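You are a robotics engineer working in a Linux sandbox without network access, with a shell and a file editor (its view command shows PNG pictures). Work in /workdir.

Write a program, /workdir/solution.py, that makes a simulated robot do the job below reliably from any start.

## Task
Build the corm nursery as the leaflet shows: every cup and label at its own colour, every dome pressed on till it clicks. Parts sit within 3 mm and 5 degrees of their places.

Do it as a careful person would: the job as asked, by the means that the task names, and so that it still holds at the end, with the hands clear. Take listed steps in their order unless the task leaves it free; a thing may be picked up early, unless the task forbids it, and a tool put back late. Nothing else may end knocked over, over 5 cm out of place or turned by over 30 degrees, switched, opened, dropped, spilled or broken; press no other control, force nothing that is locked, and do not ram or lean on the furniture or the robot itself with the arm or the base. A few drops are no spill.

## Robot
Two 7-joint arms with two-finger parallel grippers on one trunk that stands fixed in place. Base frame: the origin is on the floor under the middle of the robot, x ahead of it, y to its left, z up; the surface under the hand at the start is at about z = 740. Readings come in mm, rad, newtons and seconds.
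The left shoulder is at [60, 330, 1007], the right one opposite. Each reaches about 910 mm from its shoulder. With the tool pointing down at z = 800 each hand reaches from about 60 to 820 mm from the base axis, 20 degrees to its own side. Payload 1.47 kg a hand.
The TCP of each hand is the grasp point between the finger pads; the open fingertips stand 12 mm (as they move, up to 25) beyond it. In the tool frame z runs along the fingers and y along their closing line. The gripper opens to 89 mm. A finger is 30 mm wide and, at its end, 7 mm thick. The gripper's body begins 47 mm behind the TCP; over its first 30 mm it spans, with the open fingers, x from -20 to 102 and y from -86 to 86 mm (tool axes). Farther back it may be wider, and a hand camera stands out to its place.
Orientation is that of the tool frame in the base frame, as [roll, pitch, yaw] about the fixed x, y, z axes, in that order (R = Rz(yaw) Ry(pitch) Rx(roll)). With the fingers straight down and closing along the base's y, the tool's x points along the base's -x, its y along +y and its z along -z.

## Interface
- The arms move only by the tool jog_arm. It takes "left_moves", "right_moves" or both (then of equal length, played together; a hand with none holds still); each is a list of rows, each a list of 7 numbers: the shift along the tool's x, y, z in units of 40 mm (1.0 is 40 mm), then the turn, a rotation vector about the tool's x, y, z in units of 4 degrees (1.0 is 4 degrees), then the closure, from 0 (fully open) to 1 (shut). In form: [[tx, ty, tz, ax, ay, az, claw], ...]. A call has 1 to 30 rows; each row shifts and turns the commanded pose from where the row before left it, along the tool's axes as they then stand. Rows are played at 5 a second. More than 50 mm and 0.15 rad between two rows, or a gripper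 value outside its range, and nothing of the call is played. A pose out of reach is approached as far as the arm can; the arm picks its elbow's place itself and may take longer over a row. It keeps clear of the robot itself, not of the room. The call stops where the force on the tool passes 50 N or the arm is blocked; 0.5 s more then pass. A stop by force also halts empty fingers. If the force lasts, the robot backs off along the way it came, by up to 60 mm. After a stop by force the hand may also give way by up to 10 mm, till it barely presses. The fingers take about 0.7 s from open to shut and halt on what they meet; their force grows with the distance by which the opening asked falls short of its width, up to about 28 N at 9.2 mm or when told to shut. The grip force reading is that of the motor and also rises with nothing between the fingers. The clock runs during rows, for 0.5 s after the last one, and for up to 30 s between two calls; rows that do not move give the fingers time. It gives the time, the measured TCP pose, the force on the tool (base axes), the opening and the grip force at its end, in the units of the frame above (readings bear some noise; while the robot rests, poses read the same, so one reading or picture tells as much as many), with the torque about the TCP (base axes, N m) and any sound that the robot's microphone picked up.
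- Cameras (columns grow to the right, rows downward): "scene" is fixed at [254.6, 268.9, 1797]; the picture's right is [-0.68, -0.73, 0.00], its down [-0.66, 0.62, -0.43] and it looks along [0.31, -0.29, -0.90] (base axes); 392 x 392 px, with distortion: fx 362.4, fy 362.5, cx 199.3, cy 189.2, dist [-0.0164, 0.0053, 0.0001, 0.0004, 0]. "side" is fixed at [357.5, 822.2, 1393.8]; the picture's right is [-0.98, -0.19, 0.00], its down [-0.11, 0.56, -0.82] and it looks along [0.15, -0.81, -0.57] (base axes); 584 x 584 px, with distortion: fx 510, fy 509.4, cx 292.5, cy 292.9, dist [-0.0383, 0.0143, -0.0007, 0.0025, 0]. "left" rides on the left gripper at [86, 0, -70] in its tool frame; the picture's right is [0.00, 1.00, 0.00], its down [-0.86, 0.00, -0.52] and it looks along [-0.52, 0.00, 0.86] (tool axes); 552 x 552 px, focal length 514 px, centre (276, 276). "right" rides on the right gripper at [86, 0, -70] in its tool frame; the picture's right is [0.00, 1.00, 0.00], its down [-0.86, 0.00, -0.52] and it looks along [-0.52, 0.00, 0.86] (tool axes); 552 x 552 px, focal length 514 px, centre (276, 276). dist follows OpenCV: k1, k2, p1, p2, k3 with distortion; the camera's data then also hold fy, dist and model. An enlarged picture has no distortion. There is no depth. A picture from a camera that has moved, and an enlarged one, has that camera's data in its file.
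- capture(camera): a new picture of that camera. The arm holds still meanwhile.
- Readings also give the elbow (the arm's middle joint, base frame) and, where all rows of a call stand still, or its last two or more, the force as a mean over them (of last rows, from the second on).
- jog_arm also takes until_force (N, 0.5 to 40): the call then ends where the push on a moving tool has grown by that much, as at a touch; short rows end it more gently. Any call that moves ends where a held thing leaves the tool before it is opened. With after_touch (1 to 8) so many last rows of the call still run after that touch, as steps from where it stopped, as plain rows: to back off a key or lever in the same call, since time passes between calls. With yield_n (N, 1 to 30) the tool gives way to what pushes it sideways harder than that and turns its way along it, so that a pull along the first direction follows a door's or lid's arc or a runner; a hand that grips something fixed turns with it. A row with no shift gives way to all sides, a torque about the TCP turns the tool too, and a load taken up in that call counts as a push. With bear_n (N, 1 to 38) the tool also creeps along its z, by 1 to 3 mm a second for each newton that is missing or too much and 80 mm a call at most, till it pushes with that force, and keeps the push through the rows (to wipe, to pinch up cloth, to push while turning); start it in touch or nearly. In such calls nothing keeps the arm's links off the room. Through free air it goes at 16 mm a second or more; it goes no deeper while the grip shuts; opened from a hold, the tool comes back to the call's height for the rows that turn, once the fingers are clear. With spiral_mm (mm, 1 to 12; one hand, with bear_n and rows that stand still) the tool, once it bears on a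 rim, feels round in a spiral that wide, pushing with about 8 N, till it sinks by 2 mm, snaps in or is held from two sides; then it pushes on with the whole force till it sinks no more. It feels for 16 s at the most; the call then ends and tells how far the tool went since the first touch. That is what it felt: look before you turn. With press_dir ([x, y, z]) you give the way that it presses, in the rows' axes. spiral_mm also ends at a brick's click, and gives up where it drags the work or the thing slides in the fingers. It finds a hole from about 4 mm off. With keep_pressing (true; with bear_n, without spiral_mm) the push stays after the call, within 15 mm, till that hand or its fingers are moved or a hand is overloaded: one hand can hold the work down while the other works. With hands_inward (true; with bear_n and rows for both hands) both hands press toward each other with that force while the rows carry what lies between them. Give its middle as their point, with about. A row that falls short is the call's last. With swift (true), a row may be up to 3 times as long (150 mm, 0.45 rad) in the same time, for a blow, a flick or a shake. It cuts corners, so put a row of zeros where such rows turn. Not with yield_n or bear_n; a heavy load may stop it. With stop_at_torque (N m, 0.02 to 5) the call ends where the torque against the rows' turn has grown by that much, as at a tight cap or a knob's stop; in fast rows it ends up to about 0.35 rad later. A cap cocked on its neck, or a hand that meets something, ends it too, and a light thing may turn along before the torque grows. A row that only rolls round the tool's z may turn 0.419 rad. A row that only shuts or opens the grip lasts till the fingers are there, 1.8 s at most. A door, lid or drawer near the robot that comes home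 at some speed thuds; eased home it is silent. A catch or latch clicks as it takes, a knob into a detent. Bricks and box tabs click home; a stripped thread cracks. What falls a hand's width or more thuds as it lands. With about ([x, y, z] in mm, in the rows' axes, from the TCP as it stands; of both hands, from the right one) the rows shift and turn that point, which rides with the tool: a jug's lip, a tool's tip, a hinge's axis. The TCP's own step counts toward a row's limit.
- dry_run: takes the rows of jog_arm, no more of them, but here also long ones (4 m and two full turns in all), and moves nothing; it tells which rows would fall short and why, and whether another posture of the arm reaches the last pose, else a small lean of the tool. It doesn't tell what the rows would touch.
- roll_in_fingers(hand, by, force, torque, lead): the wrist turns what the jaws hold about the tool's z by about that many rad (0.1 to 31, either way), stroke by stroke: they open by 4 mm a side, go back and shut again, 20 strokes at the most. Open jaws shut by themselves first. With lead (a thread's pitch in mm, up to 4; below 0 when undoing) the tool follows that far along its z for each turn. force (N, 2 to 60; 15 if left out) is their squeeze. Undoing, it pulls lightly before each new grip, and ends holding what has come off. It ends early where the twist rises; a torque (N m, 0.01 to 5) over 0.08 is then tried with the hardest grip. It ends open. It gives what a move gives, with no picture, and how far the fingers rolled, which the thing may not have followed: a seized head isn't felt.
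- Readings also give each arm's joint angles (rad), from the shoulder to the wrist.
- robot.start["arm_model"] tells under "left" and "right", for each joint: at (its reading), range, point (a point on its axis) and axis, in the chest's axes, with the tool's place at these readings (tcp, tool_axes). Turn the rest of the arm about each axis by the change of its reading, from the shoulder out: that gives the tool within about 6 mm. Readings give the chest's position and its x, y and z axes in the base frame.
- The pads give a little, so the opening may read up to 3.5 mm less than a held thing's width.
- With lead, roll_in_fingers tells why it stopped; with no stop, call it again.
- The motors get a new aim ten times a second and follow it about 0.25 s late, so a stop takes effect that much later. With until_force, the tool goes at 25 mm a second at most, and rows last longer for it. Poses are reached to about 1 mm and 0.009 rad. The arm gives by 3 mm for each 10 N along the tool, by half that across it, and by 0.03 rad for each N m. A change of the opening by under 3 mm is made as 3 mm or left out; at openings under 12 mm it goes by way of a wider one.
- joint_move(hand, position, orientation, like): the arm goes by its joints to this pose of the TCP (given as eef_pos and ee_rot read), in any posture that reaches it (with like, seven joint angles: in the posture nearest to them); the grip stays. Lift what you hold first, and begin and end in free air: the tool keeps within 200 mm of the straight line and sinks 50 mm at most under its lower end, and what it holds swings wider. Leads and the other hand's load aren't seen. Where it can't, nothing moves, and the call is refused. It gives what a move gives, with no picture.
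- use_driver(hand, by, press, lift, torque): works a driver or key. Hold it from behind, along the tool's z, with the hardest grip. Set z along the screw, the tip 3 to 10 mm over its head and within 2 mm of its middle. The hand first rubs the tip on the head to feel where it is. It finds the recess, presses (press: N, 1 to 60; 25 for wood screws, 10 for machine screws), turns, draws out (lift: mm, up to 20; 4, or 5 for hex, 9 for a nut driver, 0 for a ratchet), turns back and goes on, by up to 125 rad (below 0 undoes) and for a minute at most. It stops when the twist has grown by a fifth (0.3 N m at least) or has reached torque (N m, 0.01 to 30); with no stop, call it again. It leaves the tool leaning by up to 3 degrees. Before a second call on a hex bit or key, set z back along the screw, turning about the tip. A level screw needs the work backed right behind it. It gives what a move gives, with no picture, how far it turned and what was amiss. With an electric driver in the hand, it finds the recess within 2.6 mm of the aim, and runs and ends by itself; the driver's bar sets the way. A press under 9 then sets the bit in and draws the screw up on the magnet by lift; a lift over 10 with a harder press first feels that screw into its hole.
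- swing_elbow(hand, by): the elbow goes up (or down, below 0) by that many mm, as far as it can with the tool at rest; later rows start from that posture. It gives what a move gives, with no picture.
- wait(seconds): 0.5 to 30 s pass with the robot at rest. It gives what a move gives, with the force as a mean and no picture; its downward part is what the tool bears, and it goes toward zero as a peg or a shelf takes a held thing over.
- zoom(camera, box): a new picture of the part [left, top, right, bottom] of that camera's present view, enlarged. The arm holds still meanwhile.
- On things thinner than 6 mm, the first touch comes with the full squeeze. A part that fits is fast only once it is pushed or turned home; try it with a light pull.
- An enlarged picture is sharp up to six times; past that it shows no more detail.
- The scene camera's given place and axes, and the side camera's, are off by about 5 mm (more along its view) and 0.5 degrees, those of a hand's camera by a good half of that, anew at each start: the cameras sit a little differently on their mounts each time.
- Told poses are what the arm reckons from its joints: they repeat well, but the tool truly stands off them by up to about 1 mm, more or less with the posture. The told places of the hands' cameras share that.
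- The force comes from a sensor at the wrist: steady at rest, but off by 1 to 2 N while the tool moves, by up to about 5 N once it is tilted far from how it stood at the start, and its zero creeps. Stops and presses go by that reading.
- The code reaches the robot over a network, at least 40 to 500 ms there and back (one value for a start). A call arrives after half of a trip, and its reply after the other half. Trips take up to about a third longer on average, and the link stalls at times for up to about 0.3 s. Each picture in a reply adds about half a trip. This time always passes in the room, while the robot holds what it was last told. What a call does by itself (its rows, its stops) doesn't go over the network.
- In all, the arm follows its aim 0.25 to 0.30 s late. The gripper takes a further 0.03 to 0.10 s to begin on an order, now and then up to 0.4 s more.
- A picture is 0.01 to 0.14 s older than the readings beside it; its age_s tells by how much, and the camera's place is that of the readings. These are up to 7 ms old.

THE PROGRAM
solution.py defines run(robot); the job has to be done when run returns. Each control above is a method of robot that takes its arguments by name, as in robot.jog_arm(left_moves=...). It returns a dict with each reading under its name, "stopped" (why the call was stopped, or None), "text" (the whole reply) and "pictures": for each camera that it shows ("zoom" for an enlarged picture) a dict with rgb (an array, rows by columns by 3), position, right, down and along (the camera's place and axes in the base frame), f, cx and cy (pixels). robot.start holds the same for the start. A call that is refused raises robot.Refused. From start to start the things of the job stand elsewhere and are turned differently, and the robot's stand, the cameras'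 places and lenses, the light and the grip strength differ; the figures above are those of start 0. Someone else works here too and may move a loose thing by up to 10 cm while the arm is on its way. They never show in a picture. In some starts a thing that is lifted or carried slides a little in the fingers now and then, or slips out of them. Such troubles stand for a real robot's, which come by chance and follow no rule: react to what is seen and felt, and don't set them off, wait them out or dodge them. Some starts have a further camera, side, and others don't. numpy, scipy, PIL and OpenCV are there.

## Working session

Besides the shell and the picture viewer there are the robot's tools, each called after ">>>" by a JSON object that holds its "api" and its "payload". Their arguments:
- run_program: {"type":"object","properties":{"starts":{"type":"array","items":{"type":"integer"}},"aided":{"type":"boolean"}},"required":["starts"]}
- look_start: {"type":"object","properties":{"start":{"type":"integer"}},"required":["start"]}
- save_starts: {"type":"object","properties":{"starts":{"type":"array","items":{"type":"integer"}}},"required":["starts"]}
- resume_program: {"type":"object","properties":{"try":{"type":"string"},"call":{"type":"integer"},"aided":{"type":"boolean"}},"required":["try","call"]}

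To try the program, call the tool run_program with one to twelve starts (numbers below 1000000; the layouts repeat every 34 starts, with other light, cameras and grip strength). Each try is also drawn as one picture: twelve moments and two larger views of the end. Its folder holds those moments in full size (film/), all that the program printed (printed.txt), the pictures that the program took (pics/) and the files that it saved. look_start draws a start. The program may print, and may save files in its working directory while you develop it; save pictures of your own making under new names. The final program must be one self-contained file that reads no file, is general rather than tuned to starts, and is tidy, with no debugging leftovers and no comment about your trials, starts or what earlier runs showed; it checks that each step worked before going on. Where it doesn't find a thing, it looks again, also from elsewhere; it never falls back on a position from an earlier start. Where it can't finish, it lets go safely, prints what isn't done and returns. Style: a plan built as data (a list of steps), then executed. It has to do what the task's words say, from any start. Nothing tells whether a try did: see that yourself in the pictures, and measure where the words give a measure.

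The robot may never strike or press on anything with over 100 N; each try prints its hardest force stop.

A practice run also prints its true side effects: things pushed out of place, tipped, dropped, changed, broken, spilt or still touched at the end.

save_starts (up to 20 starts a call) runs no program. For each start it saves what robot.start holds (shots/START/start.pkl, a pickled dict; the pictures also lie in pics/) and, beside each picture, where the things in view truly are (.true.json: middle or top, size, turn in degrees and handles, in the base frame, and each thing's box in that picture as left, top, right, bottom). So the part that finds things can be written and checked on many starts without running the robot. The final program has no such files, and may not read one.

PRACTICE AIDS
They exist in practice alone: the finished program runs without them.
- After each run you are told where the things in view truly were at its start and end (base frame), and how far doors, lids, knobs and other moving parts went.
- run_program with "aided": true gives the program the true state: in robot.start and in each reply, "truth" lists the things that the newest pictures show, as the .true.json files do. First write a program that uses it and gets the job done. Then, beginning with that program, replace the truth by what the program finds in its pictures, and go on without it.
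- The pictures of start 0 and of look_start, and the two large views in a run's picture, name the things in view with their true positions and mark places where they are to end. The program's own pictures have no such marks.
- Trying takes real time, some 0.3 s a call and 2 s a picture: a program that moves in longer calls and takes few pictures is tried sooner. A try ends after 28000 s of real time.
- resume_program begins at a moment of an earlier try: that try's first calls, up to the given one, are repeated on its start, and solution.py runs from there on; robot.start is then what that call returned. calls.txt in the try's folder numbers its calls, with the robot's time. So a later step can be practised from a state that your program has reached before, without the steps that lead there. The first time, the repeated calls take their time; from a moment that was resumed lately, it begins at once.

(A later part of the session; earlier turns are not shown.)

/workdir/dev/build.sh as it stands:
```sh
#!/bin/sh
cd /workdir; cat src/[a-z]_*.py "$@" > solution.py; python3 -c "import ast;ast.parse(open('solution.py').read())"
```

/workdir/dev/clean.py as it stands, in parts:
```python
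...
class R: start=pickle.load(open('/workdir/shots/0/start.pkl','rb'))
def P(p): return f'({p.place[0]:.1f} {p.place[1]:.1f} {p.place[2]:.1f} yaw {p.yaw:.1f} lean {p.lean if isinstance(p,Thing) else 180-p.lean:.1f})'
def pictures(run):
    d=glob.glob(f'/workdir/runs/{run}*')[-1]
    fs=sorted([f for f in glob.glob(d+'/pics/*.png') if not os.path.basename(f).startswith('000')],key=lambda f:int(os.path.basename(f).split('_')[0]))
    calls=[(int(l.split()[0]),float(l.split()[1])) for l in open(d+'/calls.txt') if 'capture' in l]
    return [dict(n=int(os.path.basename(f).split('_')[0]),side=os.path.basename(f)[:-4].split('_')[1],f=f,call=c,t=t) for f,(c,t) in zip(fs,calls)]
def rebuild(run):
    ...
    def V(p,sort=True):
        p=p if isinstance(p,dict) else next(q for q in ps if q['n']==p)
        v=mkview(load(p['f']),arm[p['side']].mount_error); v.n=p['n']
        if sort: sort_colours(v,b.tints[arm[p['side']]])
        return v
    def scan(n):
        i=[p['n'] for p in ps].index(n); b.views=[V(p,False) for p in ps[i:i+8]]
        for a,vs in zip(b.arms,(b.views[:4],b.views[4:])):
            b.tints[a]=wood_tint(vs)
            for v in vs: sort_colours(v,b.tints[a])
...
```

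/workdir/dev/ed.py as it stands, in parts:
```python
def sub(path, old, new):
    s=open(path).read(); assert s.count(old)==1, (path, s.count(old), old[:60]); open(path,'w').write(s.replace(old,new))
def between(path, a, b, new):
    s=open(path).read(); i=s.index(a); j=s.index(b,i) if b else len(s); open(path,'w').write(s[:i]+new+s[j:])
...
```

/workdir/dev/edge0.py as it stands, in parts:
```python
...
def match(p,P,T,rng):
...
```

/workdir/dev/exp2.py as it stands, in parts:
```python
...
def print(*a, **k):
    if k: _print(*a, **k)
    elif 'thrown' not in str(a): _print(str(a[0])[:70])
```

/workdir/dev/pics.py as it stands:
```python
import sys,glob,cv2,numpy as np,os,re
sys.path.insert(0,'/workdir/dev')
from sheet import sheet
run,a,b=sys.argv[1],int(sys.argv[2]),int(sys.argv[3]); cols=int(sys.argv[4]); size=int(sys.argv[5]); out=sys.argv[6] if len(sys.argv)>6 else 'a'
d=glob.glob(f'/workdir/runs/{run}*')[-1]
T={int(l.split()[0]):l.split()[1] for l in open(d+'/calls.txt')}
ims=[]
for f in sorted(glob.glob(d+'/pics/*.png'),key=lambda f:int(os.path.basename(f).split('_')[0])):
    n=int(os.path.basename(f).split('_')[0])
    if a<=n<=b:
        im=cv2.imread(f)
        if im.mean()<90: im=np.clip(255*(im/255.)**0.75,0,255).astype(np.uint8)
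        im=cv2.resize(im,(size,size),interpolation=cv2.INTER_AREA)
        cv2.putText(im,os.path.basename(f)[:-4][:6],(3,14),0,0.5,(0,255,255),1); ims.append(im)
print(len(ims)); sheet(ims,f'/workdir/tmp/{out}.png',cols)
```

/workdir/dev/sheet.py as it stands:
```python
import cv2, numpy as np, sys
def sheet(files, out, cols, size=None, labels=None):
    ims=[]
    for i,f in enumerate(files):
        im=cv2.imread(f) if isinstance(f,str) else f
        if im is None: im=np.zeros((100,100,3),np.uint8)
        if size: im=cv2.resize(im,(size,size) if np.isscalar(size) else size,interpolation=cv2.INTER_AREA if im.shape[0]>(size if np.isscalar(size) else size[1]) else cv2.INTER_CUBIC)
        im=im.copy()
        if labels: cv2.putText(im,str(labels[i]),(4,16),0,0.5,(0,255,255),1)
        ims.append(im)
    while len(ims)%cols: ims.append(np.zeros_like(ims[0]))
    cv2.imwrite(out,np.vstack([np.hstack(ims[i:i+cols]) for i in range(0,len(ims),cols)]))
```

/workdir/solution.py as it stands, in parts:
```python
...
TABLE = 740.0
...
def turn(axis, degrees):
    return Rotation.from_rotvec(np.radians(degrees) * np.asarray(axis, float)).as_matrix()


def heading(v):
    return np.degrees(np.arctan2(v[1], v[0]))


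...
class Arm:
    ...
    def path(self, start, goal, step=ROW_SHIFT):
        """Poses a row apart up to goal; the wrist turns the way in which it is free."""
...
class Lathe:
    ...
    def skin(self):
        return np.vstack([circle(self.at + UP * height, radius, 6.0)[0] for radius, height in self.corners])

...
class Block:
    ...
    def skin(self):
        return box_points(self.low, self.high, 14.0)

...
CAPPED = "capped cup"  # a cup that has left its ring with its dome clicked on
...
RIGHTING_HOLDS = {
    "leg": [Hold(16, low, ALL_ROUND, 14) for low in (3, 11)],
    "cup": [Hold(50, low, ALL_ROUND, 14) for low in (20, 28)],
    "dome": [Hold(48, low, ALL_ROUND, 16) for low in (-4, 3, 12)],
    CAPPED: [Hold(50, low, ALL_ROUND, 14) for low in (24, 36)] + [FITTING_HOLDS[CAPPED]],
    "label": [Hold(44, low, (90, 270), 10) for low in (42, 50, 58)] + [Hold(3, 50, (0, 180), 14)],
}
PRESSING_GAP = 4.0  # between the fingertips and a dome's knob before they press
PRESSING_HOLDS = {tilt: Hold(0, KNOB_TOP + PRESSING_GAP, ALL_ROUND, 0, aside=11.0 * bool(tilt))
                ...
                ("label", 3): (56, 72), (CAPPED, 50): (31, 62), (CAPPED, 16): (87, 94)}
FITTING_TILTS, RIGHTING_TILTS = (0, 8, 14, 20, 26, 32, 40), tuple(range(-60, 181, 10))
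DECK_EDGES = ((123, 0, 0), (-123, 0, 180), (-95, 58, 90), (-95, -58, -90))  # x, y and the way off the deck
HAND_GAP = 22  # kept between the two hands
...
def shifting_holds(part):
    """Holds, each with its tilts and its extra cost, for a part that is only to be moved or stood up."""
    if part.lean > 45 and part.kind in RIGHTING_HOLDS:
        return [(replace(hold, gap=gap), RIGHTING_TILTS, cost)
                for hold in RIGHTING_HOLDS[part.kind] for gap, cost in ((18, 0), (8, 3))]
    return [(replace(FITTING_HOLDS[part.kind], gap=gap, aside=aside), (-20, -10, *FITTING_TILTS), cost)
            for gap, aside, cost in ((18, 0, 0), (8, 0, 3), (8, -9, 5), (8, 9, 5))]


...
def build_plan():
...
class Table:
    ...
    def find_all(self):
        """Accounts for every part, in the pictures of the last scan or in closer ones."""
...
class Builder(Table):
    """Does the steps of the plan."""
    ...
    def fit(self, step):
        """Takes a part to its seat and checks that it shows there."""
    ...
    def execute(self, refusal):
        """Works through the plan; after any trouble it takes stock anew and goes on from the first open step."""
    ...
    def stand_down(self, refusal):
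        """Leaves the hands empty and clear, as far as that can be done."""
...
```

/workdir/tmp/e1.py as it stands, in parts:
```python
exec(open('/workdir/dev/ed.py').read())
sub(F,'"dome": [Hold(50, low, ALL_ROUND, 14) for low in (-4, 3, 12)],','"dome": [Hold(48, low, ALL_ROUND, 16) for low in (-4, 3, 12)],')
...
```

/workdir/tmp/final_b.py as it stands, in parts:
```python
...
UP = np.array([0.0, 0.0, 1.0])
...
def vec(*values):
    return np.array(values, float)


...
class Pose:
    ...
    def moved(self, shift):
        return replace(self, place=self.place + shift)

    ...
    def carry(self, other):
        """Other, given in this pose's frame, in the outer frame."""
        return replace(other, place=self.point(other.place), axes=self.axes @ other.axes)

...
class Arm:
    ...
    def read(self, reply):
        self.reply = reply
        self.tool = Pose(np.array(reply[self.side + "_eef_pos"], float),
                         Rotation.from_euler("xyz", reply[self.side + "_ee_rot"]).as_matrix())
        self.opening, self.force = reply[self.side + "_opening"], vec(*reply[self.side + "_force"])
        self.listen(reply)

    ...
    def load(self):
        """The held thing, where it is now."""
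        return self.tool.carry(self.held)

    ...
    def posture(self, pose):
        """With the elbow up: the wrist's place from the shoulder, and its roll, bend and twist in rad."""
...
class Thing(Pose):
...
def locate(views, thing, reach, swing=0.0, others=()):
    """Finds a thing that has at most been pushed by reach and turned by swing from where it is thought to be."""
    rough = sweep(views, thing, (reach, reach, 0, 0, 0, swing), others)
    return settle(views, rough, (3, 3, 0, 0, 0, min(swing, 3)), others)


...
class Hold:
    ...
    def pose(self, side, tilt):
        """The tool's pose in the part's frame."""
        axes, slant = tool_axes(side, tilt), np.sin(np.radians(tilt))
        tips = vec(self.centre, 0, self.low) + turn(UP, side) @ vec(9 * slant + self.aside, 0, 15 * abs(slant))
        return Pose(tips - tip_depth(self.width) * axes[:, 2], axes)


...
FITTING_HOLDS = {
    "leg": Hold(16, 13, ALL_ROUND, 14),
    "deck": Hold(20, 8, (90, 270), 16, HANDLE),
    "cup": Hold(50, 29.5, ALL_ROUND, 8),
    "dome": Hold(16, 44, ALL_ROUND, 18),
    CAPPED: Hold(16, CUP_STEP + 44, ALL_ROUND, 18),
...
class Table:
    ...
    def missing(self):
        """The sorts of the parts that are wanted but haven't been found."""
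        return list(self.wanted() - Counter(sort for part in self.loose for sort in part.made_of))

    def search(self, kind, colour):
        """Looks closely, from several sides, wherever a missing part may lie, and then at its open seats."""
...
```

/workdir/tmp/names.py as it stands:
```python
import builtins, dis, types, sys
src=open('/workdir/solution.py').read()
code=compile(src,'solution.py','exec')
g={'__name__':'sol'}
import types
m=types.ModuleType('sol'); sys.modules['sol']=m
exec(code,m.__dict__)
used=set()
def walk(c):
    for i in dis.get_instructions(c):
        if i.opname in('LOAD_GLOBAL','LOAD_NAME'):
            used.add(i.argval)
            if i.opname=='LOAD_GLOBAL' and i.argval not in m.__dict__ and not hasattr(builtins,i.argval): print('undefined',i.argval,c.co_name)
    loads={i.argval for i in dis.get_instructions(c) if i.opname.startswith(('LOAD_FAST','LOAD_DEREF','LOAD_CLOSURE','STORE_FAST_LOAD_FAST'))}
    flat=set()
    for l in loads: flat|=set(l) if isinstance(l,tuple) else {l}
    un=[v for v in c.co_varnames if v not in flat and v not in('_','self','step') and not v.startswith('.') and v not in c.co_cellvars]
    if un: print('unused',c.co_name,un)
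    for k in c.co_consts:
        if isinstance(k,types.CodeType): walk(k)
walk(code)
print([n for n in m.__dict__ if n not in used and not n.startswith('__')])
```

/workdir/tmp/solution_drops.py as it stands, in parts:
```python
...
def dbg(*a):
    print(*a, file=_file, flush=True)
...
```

```bash
cd /workdir && grep -n "^def \|^class " solution.py | sed -n 14,70p | tr '\n' ';'; echo; sed -n '/^def shifted/,/^def measure_mount/p' solution.py | head -120; sed -n '/^def find_patches/,/^# ----/p' solution.py
```

```text
335:def circle(centre, radius, gap):;341:def line(start, end, gap):;347:def box_points(low, high, gap):;353:class Lathe:;398:class Block:;424:class Marks:;496:class Thing(Pose):;525:class Fingers(Thing):;539:def sample(image, pixels, border=cv2.BORDER_REPLICATE):;545:def mount_pose(error):;550:class View:;629:def shifted(thing, change, frame, pivot):;635:def sweep(views, thing, spans, others=(), frame=np.eye(3), pivot=None, step=1.5):;658:def settle(views, thing, play, others=(), frame=np.eye(3), pivot=None):;689:def locate(views, thing, reach, swing=0.0, others=()):;695:def measure_mount(views, deck):;724:def ramp(value, none, full):;728:def wood_tint(views):;735:def sort_colours(view, tint):;745:def map_cells(points):;750:def flatten(view, image, height):;758:def mosaic(views, height):;768:def stencil(reach, yaw=0.0):;776:def mean_under(image, mask):;780:def ring_mean(image, inner, outer):;785:def summits(score, least, spacing):;793:def best_pose(kind, score_at, yaws):;805:def find_green_plate(views, kind):;817:def find_deck(views, height):;830:def round_candidates(view):;849:def corners(thing, margin=0.0):;857:def band(thing, inner, outer, height):;862:def likeness(view, thing):;884:def stands_free(view, thing):;890:def confirm(views, thing, reach, swing=0.0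, tests=(likeness,), others=()):;903:def apart(thing, other):;907:def covers(thing, other, margin):;913:def find_round_parts(views, wanted, taken):;930:def find_labels(views, stand, colours_wanted):;940:def strange_pixels(view, things):;946:def find_backdrop(view, things):;953:def find_clutter(views, things):;970:def look_alikes(things, kind, colour):;982:def patch_evidence(view, things, kind, colour):;1002:def find_patches(views, evidence, kind, floor, ceiling):;1015:def attitudes(kind):;1025:def refit(views, thing, others, reach):;1037:def exposure(views, thing, others):;1043:def coincide(part, other):;1049:def colour_of(views, part, others):;1059:def find_pose(views, rough, others):;1081:class Hold:;1126:def shifting_holds(part):;1135:def hand_points(*openings, fineness=1):;1151:def wrist_points(arm, pose):;1158:class Relief:;1196:def crowding(points, post):;
def shifted(thing, change, frame, pivot):
    """The thing moved by three shifts and three turns (about pivot), given in frame."""
    swing = Rotation.from_rotvec(frame @ np.radians(change[3:])).as_matrix()
    return replace(thing, place=pivot + swing @ (thing.place - pivot) + frame @ change[:3], axes=swing @ thing.axes)


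def sweep(views, thing, spans, others=(), frame=np.eye(3), pivot=None, step=1.5):
    """Tries the thing on a grid of poses, as wide as the six spans, and gives the best of them."""
    pivot = thing.place if pivot is None else pivot
    gap, most = max(6.0, 1.5 * step), 260 // len(views)
    outlines = [(view, *view.outline(thing, others, gap, most)) for view in views]
    count = sum(len(local) for _, local, _ in outlines)
    if count < FEWEST_POINTS:
        return replace(thing, match=0.0)
    lever = np.mean(np.linalg.norm(thing.point(np.vstack([local for _, local, _ in outlines])) - pivot, axis=1))
    travel = np.array(spans, float) * views[0].pixels_per_mm(pivot) * np.repeat([1.0, np.radians(lever)], 3)
    while np.prod(2 * np.ceil(travel / step) + 1) > 9000:
        step *= 1.15
    axes = [np.linspace(-span, span, int(2 * np.ceil(t / step) + 1)) for span, t in zip(spans, travel)]
    changes = np.stack(np.meshgrid(*axes, indexing="ij"), -1).reshape(-1, 6)
    swings = Rotation.from_rotvec(np.radians(changes[:, 3:]) @ frame.T).as_matrix().transpose(0, 2, 1)
    score = np.zeros(len(changes))
    for view, local, normals in (outline for outline in outlines if len(outline[1])):
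        points = pivot + (thing.point(local) - pivot) @ swings + (changes[:, :3] @ frame.T)[:, None]
        strength = view.edge_strength(view.project(points), normals, max(1.0, round(step * 1.2) / 2))
        score += (strength / (strength + 4.0)).sum(1) / count
    return replace(shifted(thing, changes[np.argmax(score)], frame, pivot), match=float(score.max()))


def settle(views, thing, play, others=(), frame=np.eye(3), pivot=None):
    """Draws the thing's edges onto those in the pictures, within the play of its six freedoms.

    The result's match is the share of its visible edges that the pictures bear out.
    """
    pivot = thing.place if pivot is None else pivot
    stiffness = 4.0 / np.maximum(np.array(play, float), 1e-4) ** 2
    change, now = np.zeros(6), thing
    for reach in (6.0, 4.0, 3.0, 2.0, 2.0):
        outlines = [(view, *view.outline(now, others)) for view in views]
        if sum(len(local) for _, local, _ in outlines) < FEWEST_POINTS:
            return replace(thing, match=0.0)
        edges = [(view, local, normals, *view.nearest_edges(now.point(local), normals, reach))
                 for view, local, normals in outlines if len(local)]
        for _ in range(4):
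            normal, pull, borne = np.diag(stiffness), -stiffness * change, []
            for view, local, normals, aims, found in edges:
                points = now.point(local)
                pixels = view.project(points)
                miss = ((aims - pixels) * normals).sum(1)
                slope = np.stack([((view.project(points + 0.01 * axis) - pixels) * normals).sum(1) / 0.01
                                  for axis in frame.T], 1)
                jacobian = np.c_[slope, np.radians(np.cross((points - pivot) @ frame - change[:3], slope))]
                weight = found ** 2 / (found ** 2 + 9.0) / (1 + (3 * miss / reach) ** 2) ** 2
                normal, pull = normal + jacobian.T @ (jacobian * weight[:, None]), pull + jacobian.T @ (weight * miss)
                borne.extend((found > 2.0) & (np.abs(miss) < 1.5))
            change = change + np.linalg.solve(normal, pull)
            now = shifted(thing, change, frame, pivot)
    return replace(now, match=float(np.mean(borne)))


def locate(views, thing, reach, swing=0.0, others=()):
    """Finds a thing that has at most been pushed by reach and turned by swing from where it is thought to be."""
    rough = sweep(views, thing, (reach, reach, 0, 0, 0, swing), others)
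    return settle(views, rough, (3, 3, 0, 0, 0, min(swing, 3)), others)


def measure_mount(views, deck):
def find_patches(views, evidence, kind, floor, ceiling):
    """Marks and places, between the floor's and the ceiling's heights, where the views agree on the part's colour."""
    _, radius, lowest = PATCH[kind]
    best, heights = np.zeros(MAP_SHAPE, np.float32), np.zeros(MAP_SHAPE)
    for height in TABLE + np.arange(lowest, 160, 3):
        flats = [flatten(view, layer, height) for view, layer in zip(views, evidence)]
        total = sum(flat * seen[..., None] for flat, seen in flats)
        shown, told = np.moveaxis(cv2.GaussianBlur(total, (0, 0), 0.6 * radius / MAP_CELL), -1, 0)
        score = (shown / (told + 0.6) - 3e-4 * (height - floor)) * (floor + lowest <= height) * (height < ceiling)
        heights[score > best], best = height, np.maximum(best, score)
    return [(float(best[map_cells(at)]), vec(*at, heights[map_cells(at)])) for at in summits(best, 0.12, 24)]


def attitudes(kind):
    """Ways in which a part may lie, some 15 degrees apart."""
    if kind == "label":
        tipped = [turn((1, 0, 0), roll) for roll in (0, 30, 60, 75, 90, 110)]
        tipped += [turn((0, 1, 0), pitch) for pitch in (71, 90)]
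        return [turn(UP, yaw) @ axes for yaw in range(0, 360, 15) for axes in tipped]
    return [turn(UP, yaw) @ turn((0, 1, 0), lean) for lean in range(0, 121 if kind == "leg" else 181, 15)
            for yaw in np.linspace(0, 360, max(1, round(24 * np.sin(np.radians(lean)))), endpoint=False)]


def refit(views, thing, others, reach):
    """Fits the thing in all its freedoms, from a pose that is good to about the reach."""
    round_part = thing.kind not in ("label", "deck")
    swing = reach * (0.7 if thing.kind == "deck" else 2.0)
    for freedoms in (sweep, settle, settle):
        thing = freedoms(views, thing, (reach, reach, reach, swing, swing, swing * (not round_part)), others,
                         thing.axes, thing.point((0, 0, PATCH[thing.kind][0])))
    if round_part and thing.lean > 0.1:
        thing = replace(thing, axes=turn(UP, heading(thing.axes[:, 2])) @ turn((0, 1, 0), thing.lean))
    return thing


def exposure(views, thing, others):
    """The share of the thing's edges that the others leave in view."""
    shown, whole = (sum(len(view.outline(thing, hiding)[0]) for view in views) for hiding in (others, ()))
    return shown / max(whole, 1)


def coincide(part, other):
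    """Whether two finds are one and the same part."""
    first, second = (thing.point(UP * PATCH[thing.kind][0]) for thing in (part, other))
    return part.colour == other.colour and np.linalg.norm(first - second) < 1.3 * PATCH[part.kind][1]


def colour_of(views, part, others):
    """Whether a cup or a label, however it lies, is purple or white."""
    if part.kind == "label":
        points = part.point(box_points((-4, 0, 6), (4, 0, 74), 4.0))
    else:
        points = np.vstack([band(part, radius, radius, height) for radius, height in ((19, 12), (25, 31), (25, 37))])
        others = [*others, part]
    return "purple" if np.median([view.mean_at(view.shades, points, others)[2] for view in views]) > 0.25 else "white"


def find_pose(views, rough, others):
    """How a part lies, from pictures of it from several sides and the rough place of its patch."""
    if rough.kind == "deck":
        ways = [rough.axes @ turn(UP, yaw) @ turn((0, 1, 0), pitch) @ turn((1, 0, 0), roll)
                for yaw in (-5, 0, 5) for pitch in range(-21, 22, 7) for roll in range(-36, 37, 9)]
    else:
        ways = attitudes(rough.kind)
    guesses = [replace(rough, place=rough.place - axes[:, 2] * PATCH[rough.kind][0], axes=axes) for axes in ways]
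    reach, frame = min(PATCH[rough.kind][1] + 3, 20), np.diag([1.0, 1.0, 3.0])
    tried = [sweep(views, guess.moved(UP * max(TABLE - guess.lowest, 0)), (reach, reach, reach / 4, 0, 0, 0),
                   others, frame, step=4.0) for guess in guesses]
    fits = [refit(views, guess, others, 4) for guess in sorted(tried, key=lambda guess: -guess.match)[:10]]
    fits = [fit for fit in fits if fit.lowest > TABLE - 4 and exposure(views, fit, others) > 0.45]
    best = max(fits, key=lambda fit: fit.match, default=replace(rough, match=0.0))
    return replace(best, axes=turn(UP, best.yaw) if best.lean < 3 else best.axes, stray=True,
                   colour=rough.colour and colour_of(views, best, others))


# ---------------------------------------------------------------- room for the hand
```

```bash
cd /workdir && python3 - <<'EOF'
import glob,re
for f in sorted(glob.glob('runs/0[2-5]*/dbg.txt')):
    L=open(f).read().split('\n')
    for i,l in enumerate(L):
        m=re.search(r'cost \S+ \((\S+) (\S+) .*pick \(.* lean (\S+)\)',l)
        if m and float(m.group(3))>=31 and 'lean 0.0) pick' in l:
            res=[]
            for k in L[i+1:i+14]:
                if ' op ' in k and ' 3r ' in k: res.append(re.search(r'\(.*\] op \S+',k).group(0)); 
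                if k.startswith('!!'): res.append(k[:60]); break
                if 'fit v' in k: res.append(k.split()[2])
                if k.startswith('put'): break
            print(f.split('/')[1], l.strip()[:130], res[:3])
EOF
cat > tmp/c118.py <<'EOF'
exec(open('/workdir/dev/clean.py').read())
import pickle,glob,json
far=[]
for f in sorted(glob.glob('/workdir/shots/*/pics/*.true.json')):
    for t in json.load(open(f)) if isinstance(json.load(open(f)),list) else json.load(open(f)).get('things',[]):
        c=t.get('centre') or t.get('middle')
        if c and ('dome' in t['name'] or 'leg' in t['name'] or 'cup' in t['name']):
            far.append((round(min(np.hypot(c[0]-60,c[1]-s*330) for s in (1,-1))),f.split('/')[3],t['name'],tuple(round(x) for x in c)))
for r in sorted(set(far),reverse=True)[:25]: print(r)
EOF
python3 tmp/c118.py
```

```text
043_start88 left cost 81.0 (711.4 286.3 740.0 yaw -67.5 lean 0.0) pick (699.4 299.4 796.5 yaw -47.5 lean 40.0) DETOUR rel 40 low 29.5 gap 8 as ['cup', '(698.4 299.0 840.7 yaw -47.4 lean 40.2) off [-0.8  0.1 -0.4] F [-0.2, 0.0, -0.1] op 58.1', '(698.8 298.9 789.9 yaw -47.5 lean 40.2) off [-0.1 -0.  -0.4] F [-0.5, -0.2, 0.3] op 50.0']
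046_start40 right cost 19.8 (761.4 140.2 740.0 yaw -117.7 lean 0.0) pick (751.3 138.0 853.8 yaw 12.3 lean 40.0) direct ['capped', '(750.7 137.5 897.7 yaw 12.2 lean 39.9) off [ 0.  -0.1 -1. ] F [0.1, -0.1, -1.1] op 34.0', '(750.7 138.2 853.5 yaw 12.2 lean 39.9) off [0.  0.6 0.1] F [-0.1, 0.0, -1.2] op 16.0']
(816, '25', 'deck leg', (875, -286, 760))
(815, '26', 'deck leg', (873, -267, 760))
(796, '16', 'deck leg', (854, -269, 760))
(792, '16', 'deck leg', (830, -145, 760))
(786, '5', 'deck leg', (844, -280, 760))
(786, '12', 'deck leg', (846, -347, 760))
(785, '7', 'cup deck', (772, 0, 754))
(781, '1', 'purple corm cup', (841, 357, 776))
(779, '24', 'purple corm cup', (837, 385, 776))
(772, '11', 'purple corm cup', (832, 333, 776))
(768, '26', 'purple corm cup', (827, 365, 776))
(767, '0', 'deck leg', (822, -239, 760))
(765, '10', 'cup deck', (772, -50, 754))
(765, '1', 'cup deck', (772, 50, 754))
(760, '5', 'cup deck', (767, -52, 754))
(760, '24', 'deck leg', (818, -269, 760))
(758, '2', 'purple corm cup', (806, 193, 776))
(758, '17', 'deck leg', (810, -223, 760))
(758, '17', 'deck leg', (804, -183, 760))
(758, '0', 'deck leg', (817, -291, 760))
(756, '5', 'white corm cup', (795, 152, 776))
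(756, '27', 'deck leg', (803, -471, 760))
(755, '27', 'cup deck', (779, -100, 754))
(754, '7', 'deck leg', (813, -294, 760))
(751, '14', 'deck leg', (790, -152, 760))
```

```bash
cd /workdir && grep -m1 "^base" runs/043_start84/dbg.txt | cut -c1-700; python3 - <<'EOF'
import cv2,numpy as np
d='runs/056_start118/film/'
ims=[cv2.resize(cv2.imread(d+n),(600,600),interpolation=cv2.INTER_CUBIC) for n in ('01_48s.png','05_491s.png','11_2155s.png')]
cv2.imwrite('tmp/a.png',np.hstack(ims))
EOF
grep -h -m1 "^base" runs/04*/dbg.txt | python3 -c "
import sys,re,numpy as np
R=[]
for l in sys.stdin:
    for k,x,y in re.findall(r'(\w+) (\d+),(-?\d+)',l):
        R.append((round(min(np.hypot(int(x)-60,int(y)-s*330) for s in (1,-1))),k,x,y))
print(sorted(R,reverse=True)[:20])"
```

```text
[(817, 'leg', '874', '-265'), (816, 'leg', '875', '-287'), (814, 'dome', '874', '-333'), (792, 'dome', '833', '-158'), (785, 'deck', '772', '-0'), (782, 'cupp', '841', '358'), (781, 'cupp', '841', '356'), (774, 'dome', '834', '-345'), (768, 'leg', '823', '-241'), (768, 'cupp', '827', '365'), (765, 'dome', '793', '-110'), (765, 'deck', '772', '50'), (765, 'deck', '772', '-50'), (765, 'deck', '771', '49'), (763, 'dome', '811', '-198'), (759, 'leg', '818', '-293'), (759, 'leg', '811', '-223'), (758, 'leg', '804', '-184'), (758, 'leg', '804', '-183'), (758, 'cupp', '806', '194')]
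```

View /workdir/tmp/a.png

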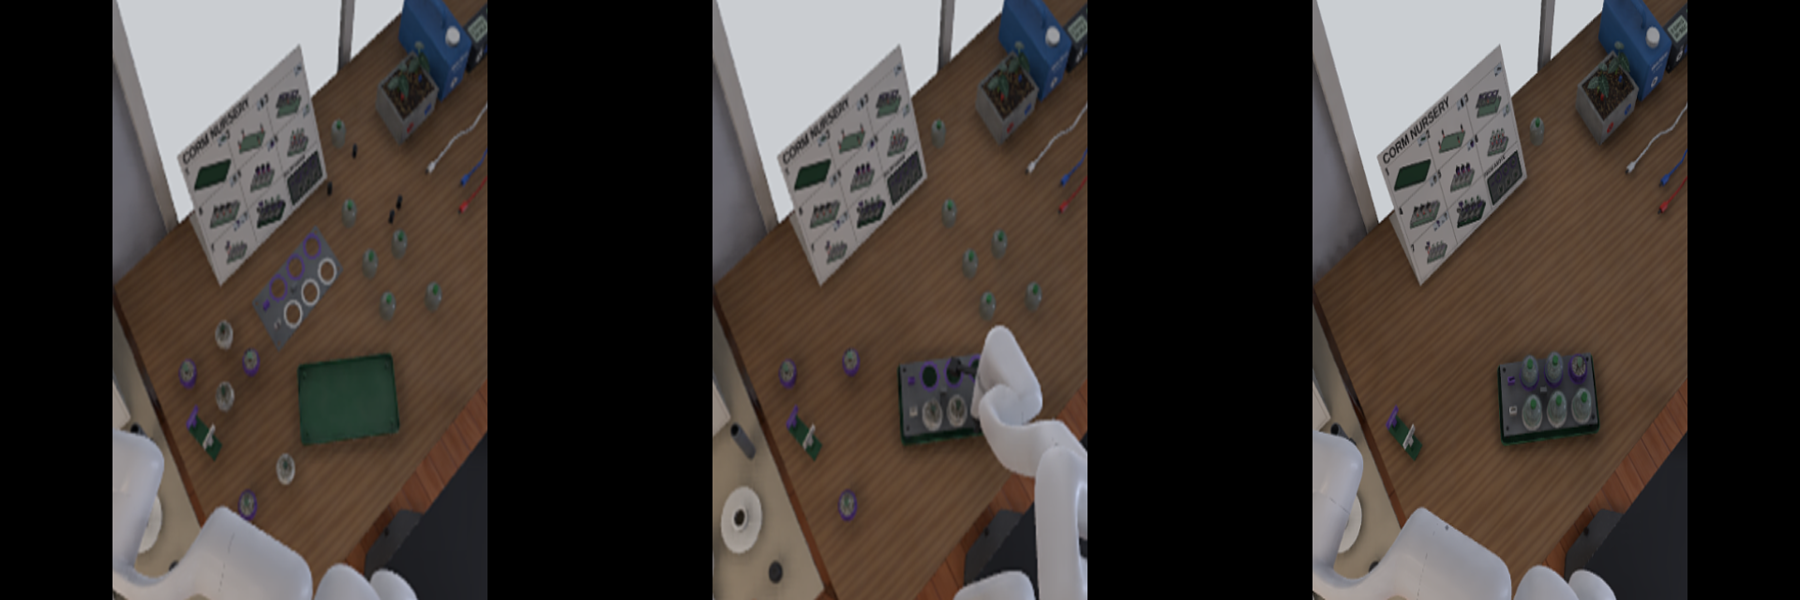

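```bash
cd /workdir && python3 - <<'EOF'
import glob,re,collections
T=collections.defaultdict(list)
for f in sorted(glob.glob('runs/0[3-5]*/printed.txt')):
    r,s=re.match(r'runs/(\d+)_start(\d+)',f).groups()
    t=open(f).read()
    if 'open:' in t: continue
    T[int(s)%34].append(r+('+' if 'nursery is built' in t else '-'))
for k in range(34): print(k,' '.join(T[k]))
EOF
cat > tmp/c118.py <<'EOF'
exec(open('/workdir/dev/clean.py').read())
b=rebuild('056_start118'); print([a.mount_error for a in b.arms],P(b.base),[P(t) for t in b.loose if t.kind=='dome'])
pickle.dump(([a.mount_error for a in b.arms],b.base.place,b.base.yaw,b.backdrops),open('/workdir/tmp/s118.pkl','wb'))
a=b.arms[1]; print(a.upper+a.fore,a.wrist_back,a.wrist_aside,a.shoulder)
for n in (462,535):
    v=b.V(n); d=locate([v],Thing(vec(920,-250,740),kind='dome'),8,0)
    want=d.carry(FITTING_HOLDS['dome'].pose(v.hand.yaw,40))
    print([p['call'] for p in b.ps if p['n']==n],P(d),d.match,'hand',P(v.hand),'want',P(want),[np.linalg.norm(a.posture(p)[0]).round(1) for p in (v.hand,want,want.moved(UP*45),want.moved(UP*90))],a.posture(want))
EOF
time python3 tmp/c118.py
```

```text
0 048+
1 046- 048+
2 048+
3 046- 048+ 050- 050-
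4 031- 048+
5 032+ 049+
6 032+ 046+ 049-
7 032+ 034- 035- 036- 037- 038- 039- 040- 041- 042+ 049+ 050-
8 032- 042+ 049- 050- 050-
9 031- 049-
10 031+ 046- 049+
11 032+ 049+
12 032+ 049+
13 032- 042+ 056+
14 032- 033- 042+ 056-
15 043+ 056+
16 043- 056-
17 043- 046- 050- 056+
18 043+ 056+
19 043+ 056+
20 043- 046- 056+
21 043-
22 043-
23 043-
24 043-
25 043-
26 043+
27 047-
28 047-
29 047-
30 047- 050-
31 048+ 050- 051- 052- 053- 054- 055-
32 048+
33 030- 048+
[array([ 3.78, -0.21,  0.44, -0.15, -0.22, -0.11]), array([ 0.73, -0.73, -0.93,  0.03, -0.01,  0.03])] (448.6 85.7 740.0 yaw 58.8 lean 0.0) ['(448.0 -250.2 740.0 yaw -0.0 lean 0.0)', '(596.1 -241.8 740.0 yaw 0.0 lean 0.0)', '(516.2 -124.1 740.0 yaw 0.0 lean 0.0)', '(919.0 -250.9 740.0 yaw 0.0 lean 0.0)', '(745.1 -157.4 740.0 yaw -0.0 lean 0.0)', '(618.1 -139.2 740.0 yaw 0.0 lean 0.0)']
648.7247010295758 246.75332 75.99805282196368 [  60.  -329.9 1007.1]
[404] (918.5 -251.1 740.0 yaw -0.0 lean 0.0) 0.6796536796536796 hand (900.0 -249.0 858.9 yaw -9.9 lean 139.8) want (908.4 -249.3 812.8 yaw -9.9 lean 40.0) [np.float64(632.6), np.float64(642.9), np.float64(640.9), np.float64(642.0)] (array([636.57,  76.85, -46.74]), np.float64(0.38012442707053523), np.float64(0.5079838113785509), np.float64(0.5577481774057624))
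[473] (922.1 -251.7 740.0 yaw 0.0 lean 0.0) 0.6391304347826087 hand (903.9 -250.4 858.9 yaw -3.6 lean 140.1) want (911.8 -251.0 812.8 yaw -3.6 lean 40.0) [np.float64(633.4), np.float64(642.7), np.float64(640.6), np.float64(641.6)] (array([637.14,  67.18, -51.36]), np.float64(0.23686767455660146), np.float64(0.4636983114613193), np.float64(0.33911255702002085))
real	0m16.040s
user	0m15.903s
sys	0m0.549s
```

```bash
cd /workdir && for d in runs/043_start{89,90,91,92,93} runs/047_*; do echo "$d: $(tail -2 $d/printed.txt | cut -c1-200)"; done; cat dev/ed.py; grep -n "^PATCH" -A3 src/*.py
```

```text
runs/043_start89: 
runs/043_start90: 
runs/043_start91: 
runs/043_start92: 
runs/043_start93: white cup 2 in its ring: no hand gets both to a cup and to its seat
Not done: white cup 2 in its ring; purple cup 1 in its ring; dome on white cup 2; dome on purple cup 1; look over the finished nursery
runs/047_start95: purple cup 3 in its ring: a cup wasn't found
Not done: purple cup 3 in its ring; dome on purple cup 3; no dome loose; look over the fin
runs/047_start96: white cup 2 in its ring: a cup wasn't found
Not done: white cup 2 in its ring; white cup 3 in its ring; dome on white cup 2; dome on w
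runs/047_start97: while clearing the hands: row 1 steps farther than a row can; nothing moved
Not done: white cup 2 in its ring; purple cup 1 in its ring; purple cup 3 in its ring; dom
runs/047_start98: purple cup 3 in its ring: the hand met something on its way to the capped cup
Not done: purple cup 3 in its ring; dome on purple cup 3; no dome loose; look over the fin
def sub(path, old, new):
    s=open(path).read(); assert s.count(old)==1, (path, s.count(old), old[:60]); open(path,'w').write(s.replace(old,new))
def between(path, a, b, new):
    s=open(path).read(); i=s.index(a); j=s.index(b,i) if b else len(s); open(path,'w').write(s[:i]+new+s[j:])
A,B,C,D,E,F,G=[f'/workdir/src/{n}.py' for n in 'a_head b_arm c_shapes d_vision e_find f_room g_job'.split()]
src/e_find.py:251:PATCH = {"leg": (17, 7, 7), "cup": (26, 20, 22), "dome": (24, 20, 20), "label": (60, 16, 2), "deck": (4, 40, 4),
src/e_find.py-252-         CAPPED: (42, 20, 22)}
src/e_find.py-253-
src/e_find.py-254-
```

```bash
cd /workdir && cat > tmp/e2.py <<'EOF'
exec(open('/workdir/dev/ed.py').read())
sub(E,'''def find_pose(views, rough, others):''','''def laid_flat(label):
    """The label, exactly flat on the table if it nearly is; pictures hardly show by how much it is rolled."""
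    if label.skin[:, 2].max() > TABLE + 8:
        return label
    axes = turn(UP, heading(label.axes[:, 2]) + 90) @ turn((1, 0, 0), 90)
    return replace(label, place=vec(*label.place[:2], TABLE + 1.5), axes=axes)


def find_pose(views, rough, others):''')
sub(E,'''    best = max(fits, key=lambda fit: fit.match, default=replace(rough, match=0.0))
''','''    best = max(fits, key=lambda fit: fit.match, default=replace(rough, match=0.0))
    best = laid_flat(best) if best.kind == "label" else best
''')
sub(F,'''FITTING_TILTS, RIGHTING_TILTS = (0, 8, 14, 20, 26, 32, 40), tuple(range(-60, 181, 10))
''','''FITTING_TILTS, FAR_TILTS, RIGHTING_TILTS = (0, 8, 14, 20, 26, 32, 40), (40, 50, 60, 70), tuple(range(-60, 181, 10))
''')
sub(F,'''PRESSING_GAP = 4.0''','''FAR_HOLDS = {kind: RIGHTING_HOLDS[kind][1] for kind in ("leg", "cup", "dome", CAPPED)}
PRESSING_GAP = 4.0''')
between(F,'''    return [(replace(FITTING_HOLDS[part.kind], gap=gap, aside=aside)''','''

def hand_points''','''    tilts = (-20, -10, *FITTING_TILTS)
    near = [(replace(FITTING_HOLDS[part.kind], gap=gap, aside=aside), tilts[:6] if aside else tilts, cost)
            for gap, aside, cost in ((18, 0, 0), (8, 0, 3), (8, -9, 5), (8, 9, 5))]
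    return near + [(hold, FAR_TILTS, 6) for kind, hold in FAR_HOLDS.items() if kind == part.kind]
''')
EOF
python3 tmp/e2.py; dev/build.sh; python3 tmp/names.py; awk 'length>120' solution.py
cat > dev/mkresume2.py <<'EOF'
# usage: mkresume2.py RUN:n_done:pic ... -> dev/tmp_resume.py; prints the call to resume from (the one before that picture's scan/hover)
import base64
exec(open('/workdir/dev/clean.py').read())
C={}
for arg in sys.argv[1:]:
    run,n,call=arg.split(':'); cache=f'/workdir/tmp/cache_{run}.pkl'
    if not os.path.exists(cache):
        b=rebuild(run)
        pickle.dump(([a.mount_error.round(3).tolist() for a in b.arms],b.base.place.round(2).tolist(),float(b.base.yaw),[base64.b64encode(cv2.imencode('.png',m.astype(np.uint8))[1]).decode() for m in b.backdrops]),open(cache,'wb'))
    d=glob.glob(f'/workdir/runs/{run}*')[-1]
    t=[float(l.split()[1]) for l in open(d+'/calls.txt') if int(l.split()[0])==int(call)][0]
    C[t]=(int(n),*pickle.load(open(cache,'rb')))
open('/workdir/dev/tmp_resume.py','w').write(f'''
import base64
TRIES = 4
MODEL = {R.start['arm_model']!r}
CONFIG = {C!r}
def _run(robot):
    robot.start.setdefault('arm_model', MODEL)
    n, errs, place, yaw, masks = CONFIG[min(CONFIG, key=lambda t: abs(t - robot.start['t']))]
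    b = Builder(robot, build_plan())
    b.done = b.plan[:n]; b.clicked = {{s.seat for s in b.done if s.action == 'press_home'}}
    b.heard['snap'] = len(b.clicked)
    b.base = Thing(vec(*place), turn(UP, yaw), 'base')
    for arm, e in zip(b.arms, errs): arm.mount_error = vec(*e); arm.claw = 0.0
    b.backdrops = [cv2.imdecode(np.frombuffer(base64.b64decode(m), np.uint8), 0).astype(np.float32) for m in masks]
    b.scan(); b.find_all()
    b.execute(robot.Refused); b.stand_down(robot.Refused)
    print('open:', [s.name for s in b.plan if s not in b.done])
''')
EOF
python3 - <<'EOF'
exec(open('/workdir/dev/clean.py').read())
print([(p['n'],p['call']) for p in pictures('056_start116') if 600<p['n']<660]); print([(p['n'],p['call']) for p in pictures('056_start118') if 450<p['n']<470])
EOF
sed -n 553,578p runs/056_start116/calls.txt | tr '\n' ';'
```

```text
unused edges ['eye']
unused edges ['eye']
unused hides ['eye']
['run']
[(618, 556), (638, 575), (642, 579), (646, 583), (650, 587), (657, 594)]
[(451, 393), (460, 402), (462, 404)]
553 1127.6 s jog_arm;554 1131.3 s jog_arm;555 1134.9 s jog_arm;556 1135.0 s capture;557 1136.5 s jog_arm;558 1139.2 s jog_arm;559 1140.8 s jog_arm;560 1144.1 s jog_arm;561 1145.5 s jog_arm;562 1147.2 s jog_arm;563 1149.6 s joint_move;564 1152.3 s jog_arm;565 1154.5 s jog_arm;566 1156.7 s jog_arm;567 1158.4 s jog_arm;568 1159.6 s jog_arm;569 1161.7 s jog_arm;570 1164.6 s joint_move;571 1167.2 s jog_arm;572 1169.1 s jog_arm;573 1171.1 s joint_move;574 1173.0 s jog_arm;575 1173.1 s capture;576 1174.4 s jog_arm;577 1176.1 s joint_move;578 1178.0 s jog_arm;
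```

```bash
cd /workdir && python3 dev/mkresume2.py 056_start116:25:587 056_start118:17:402 && dev/build.sh dev/debug.py dev/tmp_resume.py
cat > tmp/reach_all.py <<'EOF'
exec(open('/workdir/dev/clean.py').read())
run=sys.argv[1]
b=rebuild(run)
out=[]
for t in sorted(b.loose,key=lambda t:-min(np.hypot(t.place[0]-60,t.place[1]-s*330) for s in (1,-1)))[:2]:
    out.append((t.kind,t.place[:2].round(),round(min(np.hypot(t.place[0]-60,t.place[1]-s*330) for s in (1,-1)))))
print(run,int(run.split('start')[1])%34,'missing',b.missing(),out,flush=True)
EOF
(for r in 043_start89 043_start90 043_start91 043_start92 043_start93 047_start95 047_start96 047_start97 047_start98; do python3 tmp/reach_all.py $r; done > tmp/reach_all.txt 2>&1 &) ; nproc
```

```text
2
```

>>> {"api": "resume_program", "payload": {"try": "056_start118", "call": 402}}

```text
start 118: the program ran to its end; ended at 1068 s after 51 calls; force stops 0; side effects: none; picture: runs/057_start118/film.png
truly, at the start (base frame, mm): nursery base middle [448.0, 86.0, 750.0], turned 58.0 degrees; deck leg middle [830.0, -145.0, 760.0], turned -128.0 degrees; deck leg middle [671.0, -307.0, 760.0], turned 176.0 degrees; deck leg middle [660.0, -265.0, 760.0], turned 39.0 degrees; deck leg middle [854.0, -269.0, 760.0], turned -88.0 degrees; cup deck middle [719.0, 66.0, 754.0], turned -86.0 degrees; white corm cup middle [446.0, 307.0, 776.0], turned -45.0 degrees; white corm cup middle [655.0, 372.0, 776.0], turned 140.0 degrees; white corm cup middle [756.0, 309.0, 776.0], turned 95.0 degrees; white name label middle [607.0, 447.0, 787.0], turned -71.0 degrees; purple corm cup middle [457.0, 426.0, 776.0], turned -16.0 degrees; purple corm cup middle [665.0, 275.0, 776.0], turned -156.0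 degrees; purple corm cup middle [754.0, 435.0, 776.0], turned -168.0 degrees; purple name label middle [664.0, 467.0, 787.0], turned -71.0 degrees; clear dome middle [518.0, -125.0, 767.0], turned 101.0 degrees; clear dome middle [619.0, -139.0, 767.0], turned -17.0 degrees
truly, at the end (base frame, mm): nursery base middle [446.0, 83.0, 750.0], turned 60.0 degrees; deck leg middle [459.0, 213.0, 766.0], turned -118.0 degrees; deck leg middle [553.0, 161.0, 766.0], turned -147.0 degrees; deck leg middle [338.0, 5.0, 766.0], turned 90.0 degrees; deck leg middle [432.0, -49.0, 766.0], turned -92.0 degrees; cup deck middle [430.0, 82.0, 786.0], turned -128.0 degrees; white corm cup middle [348.0, 32.0, 800.0], turned 17.0 degrees; white corm cup middle [390.0, 87.0, 795.0], turned 18.0 degrees; white corm cup middle [433.0, 143.0, 791.0], turned 22.0 degrees; white name label middle [607.0, 447.0, 787.0], turned -71.0 degrees; purple corm cup middle [442.0, 44.0, 783.0], turned -49.0 degrees; purple corm cup middle [485.0, 101.0, 782.0], turned -95.0 degrees; purple corm cup middle [554.0, 284.0, 766.0], turned 173.0 degrees; purple name label middle [664.0, 467.0, 787.0], turned -71.0 degrees; clear dome middle [518.0, -125.0, 767.0], turned 101.0 degrees; clear dome middle [543.0, 53.0, 765.0], turned 57.0 degrees
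f.measure_nursery(views, self.loose_deck())
    ~~~~~~~~~~~~~~~~~~~~^^^^^^^^^^^^^^^^^^^^^^^^^^
  File "solution.py", line 1528, in measure_nursery
    raise Trouble("the nursery isn't where it was")
<run_path>.Trouble: the nursery isn't where it was
```

>>> {"api": "resume_program", "payload": {"try": "056_start116", "call": 587}}

```text
start 116: the program ran to its end; ended at 1274 s after 48 calls; force stops 0; side effects: none; picture: runs/058_start116/film.png
truly, at the start (base frame, mm): nursery base middle [469.0, 44.0, 750.0], turned -152.0 degrees; deck leg middle [777.0, -216.0, 760.0], turned 17.0 degrees; deck leg middle [516.0, -215.0, 760.0], turned 67.0 degrees; deck leg middle [425.0, -344.0, 760.0], turned 20.0 degrees; deck leg middle [790.0, -152.0, 760.0], turned -134.0 degrees; cup deck middle [721.0, 62.0, 754.0], turned -87.0 degrees; white corm cup middle [489.0, 226.0, 776.0], turned 17.0 degrees; white corm cup middle [607.0, 340.0, 776.0], turned 108.0 degrees; white corm cup middle [685.0, 263.0, 776.0], turned 169.0 degrees; white name label middle [491.0, 462.0, 787.0], turned -96.0 degrees; purple corm cup middle [392.0, 328.0, 776.0], turned 170.0 degrees; purple corm cup middle [581.0, 238.0, 776.0], turned -156.0 degrees; purple corm cup middle [727.0, 371.0, 776.0], turned 83.0 degrees; purple name label middle [551.0, 456.0, 787.0], turned -96.0 degrees; clear dome middle [499.0, -153.0, 767.0], turned 76.0 degrees; clear dome middle [600.0, -145.0, 767.0], turned -59.0 degrees
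truly, at the end (base frame, mm): nursery base middle [469.0, 44.0, 750.0], turned -152.0 degrees; deck leg middle [388.0, -61.0, 766.0], turned 14.0 degrees; deck leg middle [551.0, 149.0, 766.0], turned 124.0 degrees; deck leg middle [602.0, 53.0, 766.0], turned 57.0 degrees; deck leg middle [337.0, 34.0, 766.0], turned -125.0 degrees; cup deck middle [470.0, 44.0, 791.0], turned -152.0 degrees; white corm cup middle [373.0, 33.0, 789.0], turned 18.0 degrees; white corm cup middle [497.0, 100.0, 789.0], turned 151.0 degrees; white corm cup middle [435.0, 66.0, 789.0], turned 170.0 degrees; white name label middle [510.0, 297.0, 779.0], turned -121.0 degrees; purple corm cup middle [408.0, -30.0, 789.0], turned 71.0 degrees; purple corm cup middle [469.0, 3.0, 789.0], turned 108.0 degrees; purple corm cup middle [530.0, 36.0, 789.0], turned 61.0 degrees; purple name label middle [552.0, 456.0, 787.0], turned -96.0 degrees; clear dome middle [530.0, 36.0, 822.0], turned 84.0 degrees; clear dome middle [373.0, 33.0, 822.0], turned -43.0 degrees
f.measure_nursery(views, self.loose_deck())
    ~~~~~~~~~~~~~~~~~~~~^^^^^^^^^^^^^^^^^^^^^^^^^^
  File "solution.py", line 1528, in measure_nursery
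    raise Trouble("the nursery isn't where it was")
<run_path>.Trouble: the nursery isn't where it was
```

```bash
cd /workdir; cut -c1-200 runs/058_start116/dbg.txt | head -40; cat tmp/reach_all.txt; python3 dev/pics.py 058_start116 0 2000 6 300 a
```

```text
scan 
    t1192 3r  (414.4 49.9 1153.1 yaw -0.2 lean 21.1) off [0.  0.1 0. ] F [0.4, -0.7, -0.7] op 88.3 
  look 0 left (415.2 329.2 1153.7 yaw 0.2 lean 21.1) q[0.0 -0.7 0.0 2.2 0.0 1.2 0.0]
    t1197 3r  (415.2 329.2 1153.7 yaw 0.2 lean 21.1) off [ 0.2 -0.5 -0.1] F [0.6, -0.6, -0.6] op 88.3 
    t1204 3r  (680.5 329.2 1146.2 yaw 0.5 lean 30.2) off [-0.1 -0.2 -0.4] F [0.7, -1.0, -0.7] op 88.3 
    t1209 3r  (670.7 49.6 1146.7 yaw -0.2 lean 30.2) off [ 0.1 -0.2  0.2] F [0.7, -0.6, -0.9] op 88.3 
    t1214 3r  (415.6 49.2 1154.3 yaw -0.1 lean 20.6) off [ 0.5 -0.5  0.3] F [0.5, -0.3, -0.9] op 88.3 
    t1220 3r  (519.5 -620.5 1109.9 yaw -20.0 lean 0.1) off [ 0.1  0.1 -0.1] F [0.9, 0.6, 0.2] op 88.8 
  look 4 right (415.4 -330.6 1153.3 yaw 0.0 lean 21.0) q[-0.0 -0.7 -0.0 2.2 0.0 1.2 -0.0]
    t1225 3r  (415.4 -330.6 1153.3 yaw 0.0 lean 21.0) off [ 0.4 -0.4 -0.3] F [1.1, 0.7, 0.2] op 88.8 
    t1232 3r  (681.9 -330.0 1145.8 yaw -0.1 lean 30.1) off [ 0.8 -0.  -0.4] F [1.1, 0.7, -0.2] op 88.8 
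    t1236 3r  (671.2 -50.5 1146.0 yaw 0.3 lean 30.0) off [ 0.4 -0.3 -0.2] F [1.4, 0.9, 0.1] op 88.8 
take_stock 
base 470,44 0.44; stand 521,458 0.92; labelp 551,455 0.57
inspect 
    t1249 3r  (414.7 -49.9 1154.3 yaw -0.2 lean 20.8) off [-0.1  0.   0.3] F [0.8, 0.6, -0.2] op 88.8 
    t1254 3r  (520.7 619.7 1110.0 yaw 20.3 lean 0.0) off [ 0.4 -0.2  0. ] F [0.7, -0.5, -0.8] op 88.3 
  look 8 left (456.1 6.4 1002.4 yaw -109.8 lean 12.0) q[0.5 0.1 0.1 1.9 0.2 1.1 -1.4]
  look 9 left (423.8 76.6 998.6 yaw -35.3 lean 36.0) q[0.3 -0.5 0.3 2.7 0.4 0.3 -0.3]
  look 10 left (499.1 69.2 1002.4 yaw 40.1 lean 12.1) q[-0.4 0.1 1.0 1.9 -0.4 1.2 1.5]
  look 11 left (539.2 -4.3 989.1 yaw -35.0 lean 0.1) q[-0.2 0.6 1.1 1.5 -0.6 1.4 0.3]
    fit v8+ deck (469.9 44.6 777.0 yaw 28.1 lean 0.0) d [-0.7  1.1 -0. ] r [-0.   0.   0.1] m 0.32
!! inspect: the nursery isn't where it was
Traceback (most recent call last):
  File "solution.py", line 2164, in run
    try: _run(robot)
         ~~~~^^^^^^^
  File "solution.py", line 2183, in _run
    b.scan(); b.find_all()
              ~~~~~~~~~~^^
  File "solution.py", line 1571, in find_all
    self.inspect()
    ~~~~~~~~~~~~^^
  File "solution.py", line 2129, in new
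    try: r = old(self, *a, **k)
             ~~~^^^^^^^^^^^^^^^
  File "solution.py", line 1557, in inspect
    self.measure_nursery(views, self.loose_deck())
    ~~~~~~~~~~~~~~~~~~~~^^^^^^^^^^^^^^^^^^^^^^^^^^
  File "solution.py", line 1528, in measure_nursery
Traceback (most recent call last):
  File "/workdir/tmp/reach_all.py", line 3, in <module>
    b=rebuild(run)
  File "<string>", line 12, in rebuild
  File "<string>", line 9, in pictures
FileNotFoundError: [Errno 2] No such file or directory: '/workdir/runs/043_start89/calls.txt'
Traceback (most recent call last):
  File "/workdir/tmp/reach_all.py", line 3, in <module>
    b=rebuild(run)
  File "<string>", line 12, in rebuild
  File "<string>", line 9, in pictures
FileNotFoundError: [Errno 2] No such file or directory: '/workdir/runs/043_start90/calls.txt'
Traceback (most recent call last):
  File "/workdir/tmp/reach_all.py", line 3, in <module>
    b=rebuild(run)
  File "<string>", line 12, in rebuild
  File "<string>", line 9, in pictures
FileNotFoundError: [Errno 2] No such file or directory: '/workdir/runs/043_start91/calls.txt'
Traceback (most recent call last):
  File "/workdir/tmp/reach_all.py", line 3, in <module>
    b=rebuild(run)
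  File "<string>", line 26, in rebuild
  File "sol", line 705, in measure_mount
Trouble: the deck doesn't show well enough to measure the camera's mount
043_start93 25 missing [] [('leg', array([ 874., -286.]), 815), ('deck', array([721.,   1.]), 739)]
047_start95 27 missing [] [('leg', array([ 804., -473.]), 757), ('deck', array([ 780., -101.]), 756)]
047_start96 28 missing [] [('cup', array([762., 343.]), 702), ('deck', array([694.,  79.]), 682)]
047_start97 29 missing [] [('dome', array([ 792., -109.]), 764), ('deck', array([763.,  85.]), 745)]
047_start98 30 missing [] [('deck', array([713., -11.]), 727), ('cup', array([745., 178.]), 702)]
13
```

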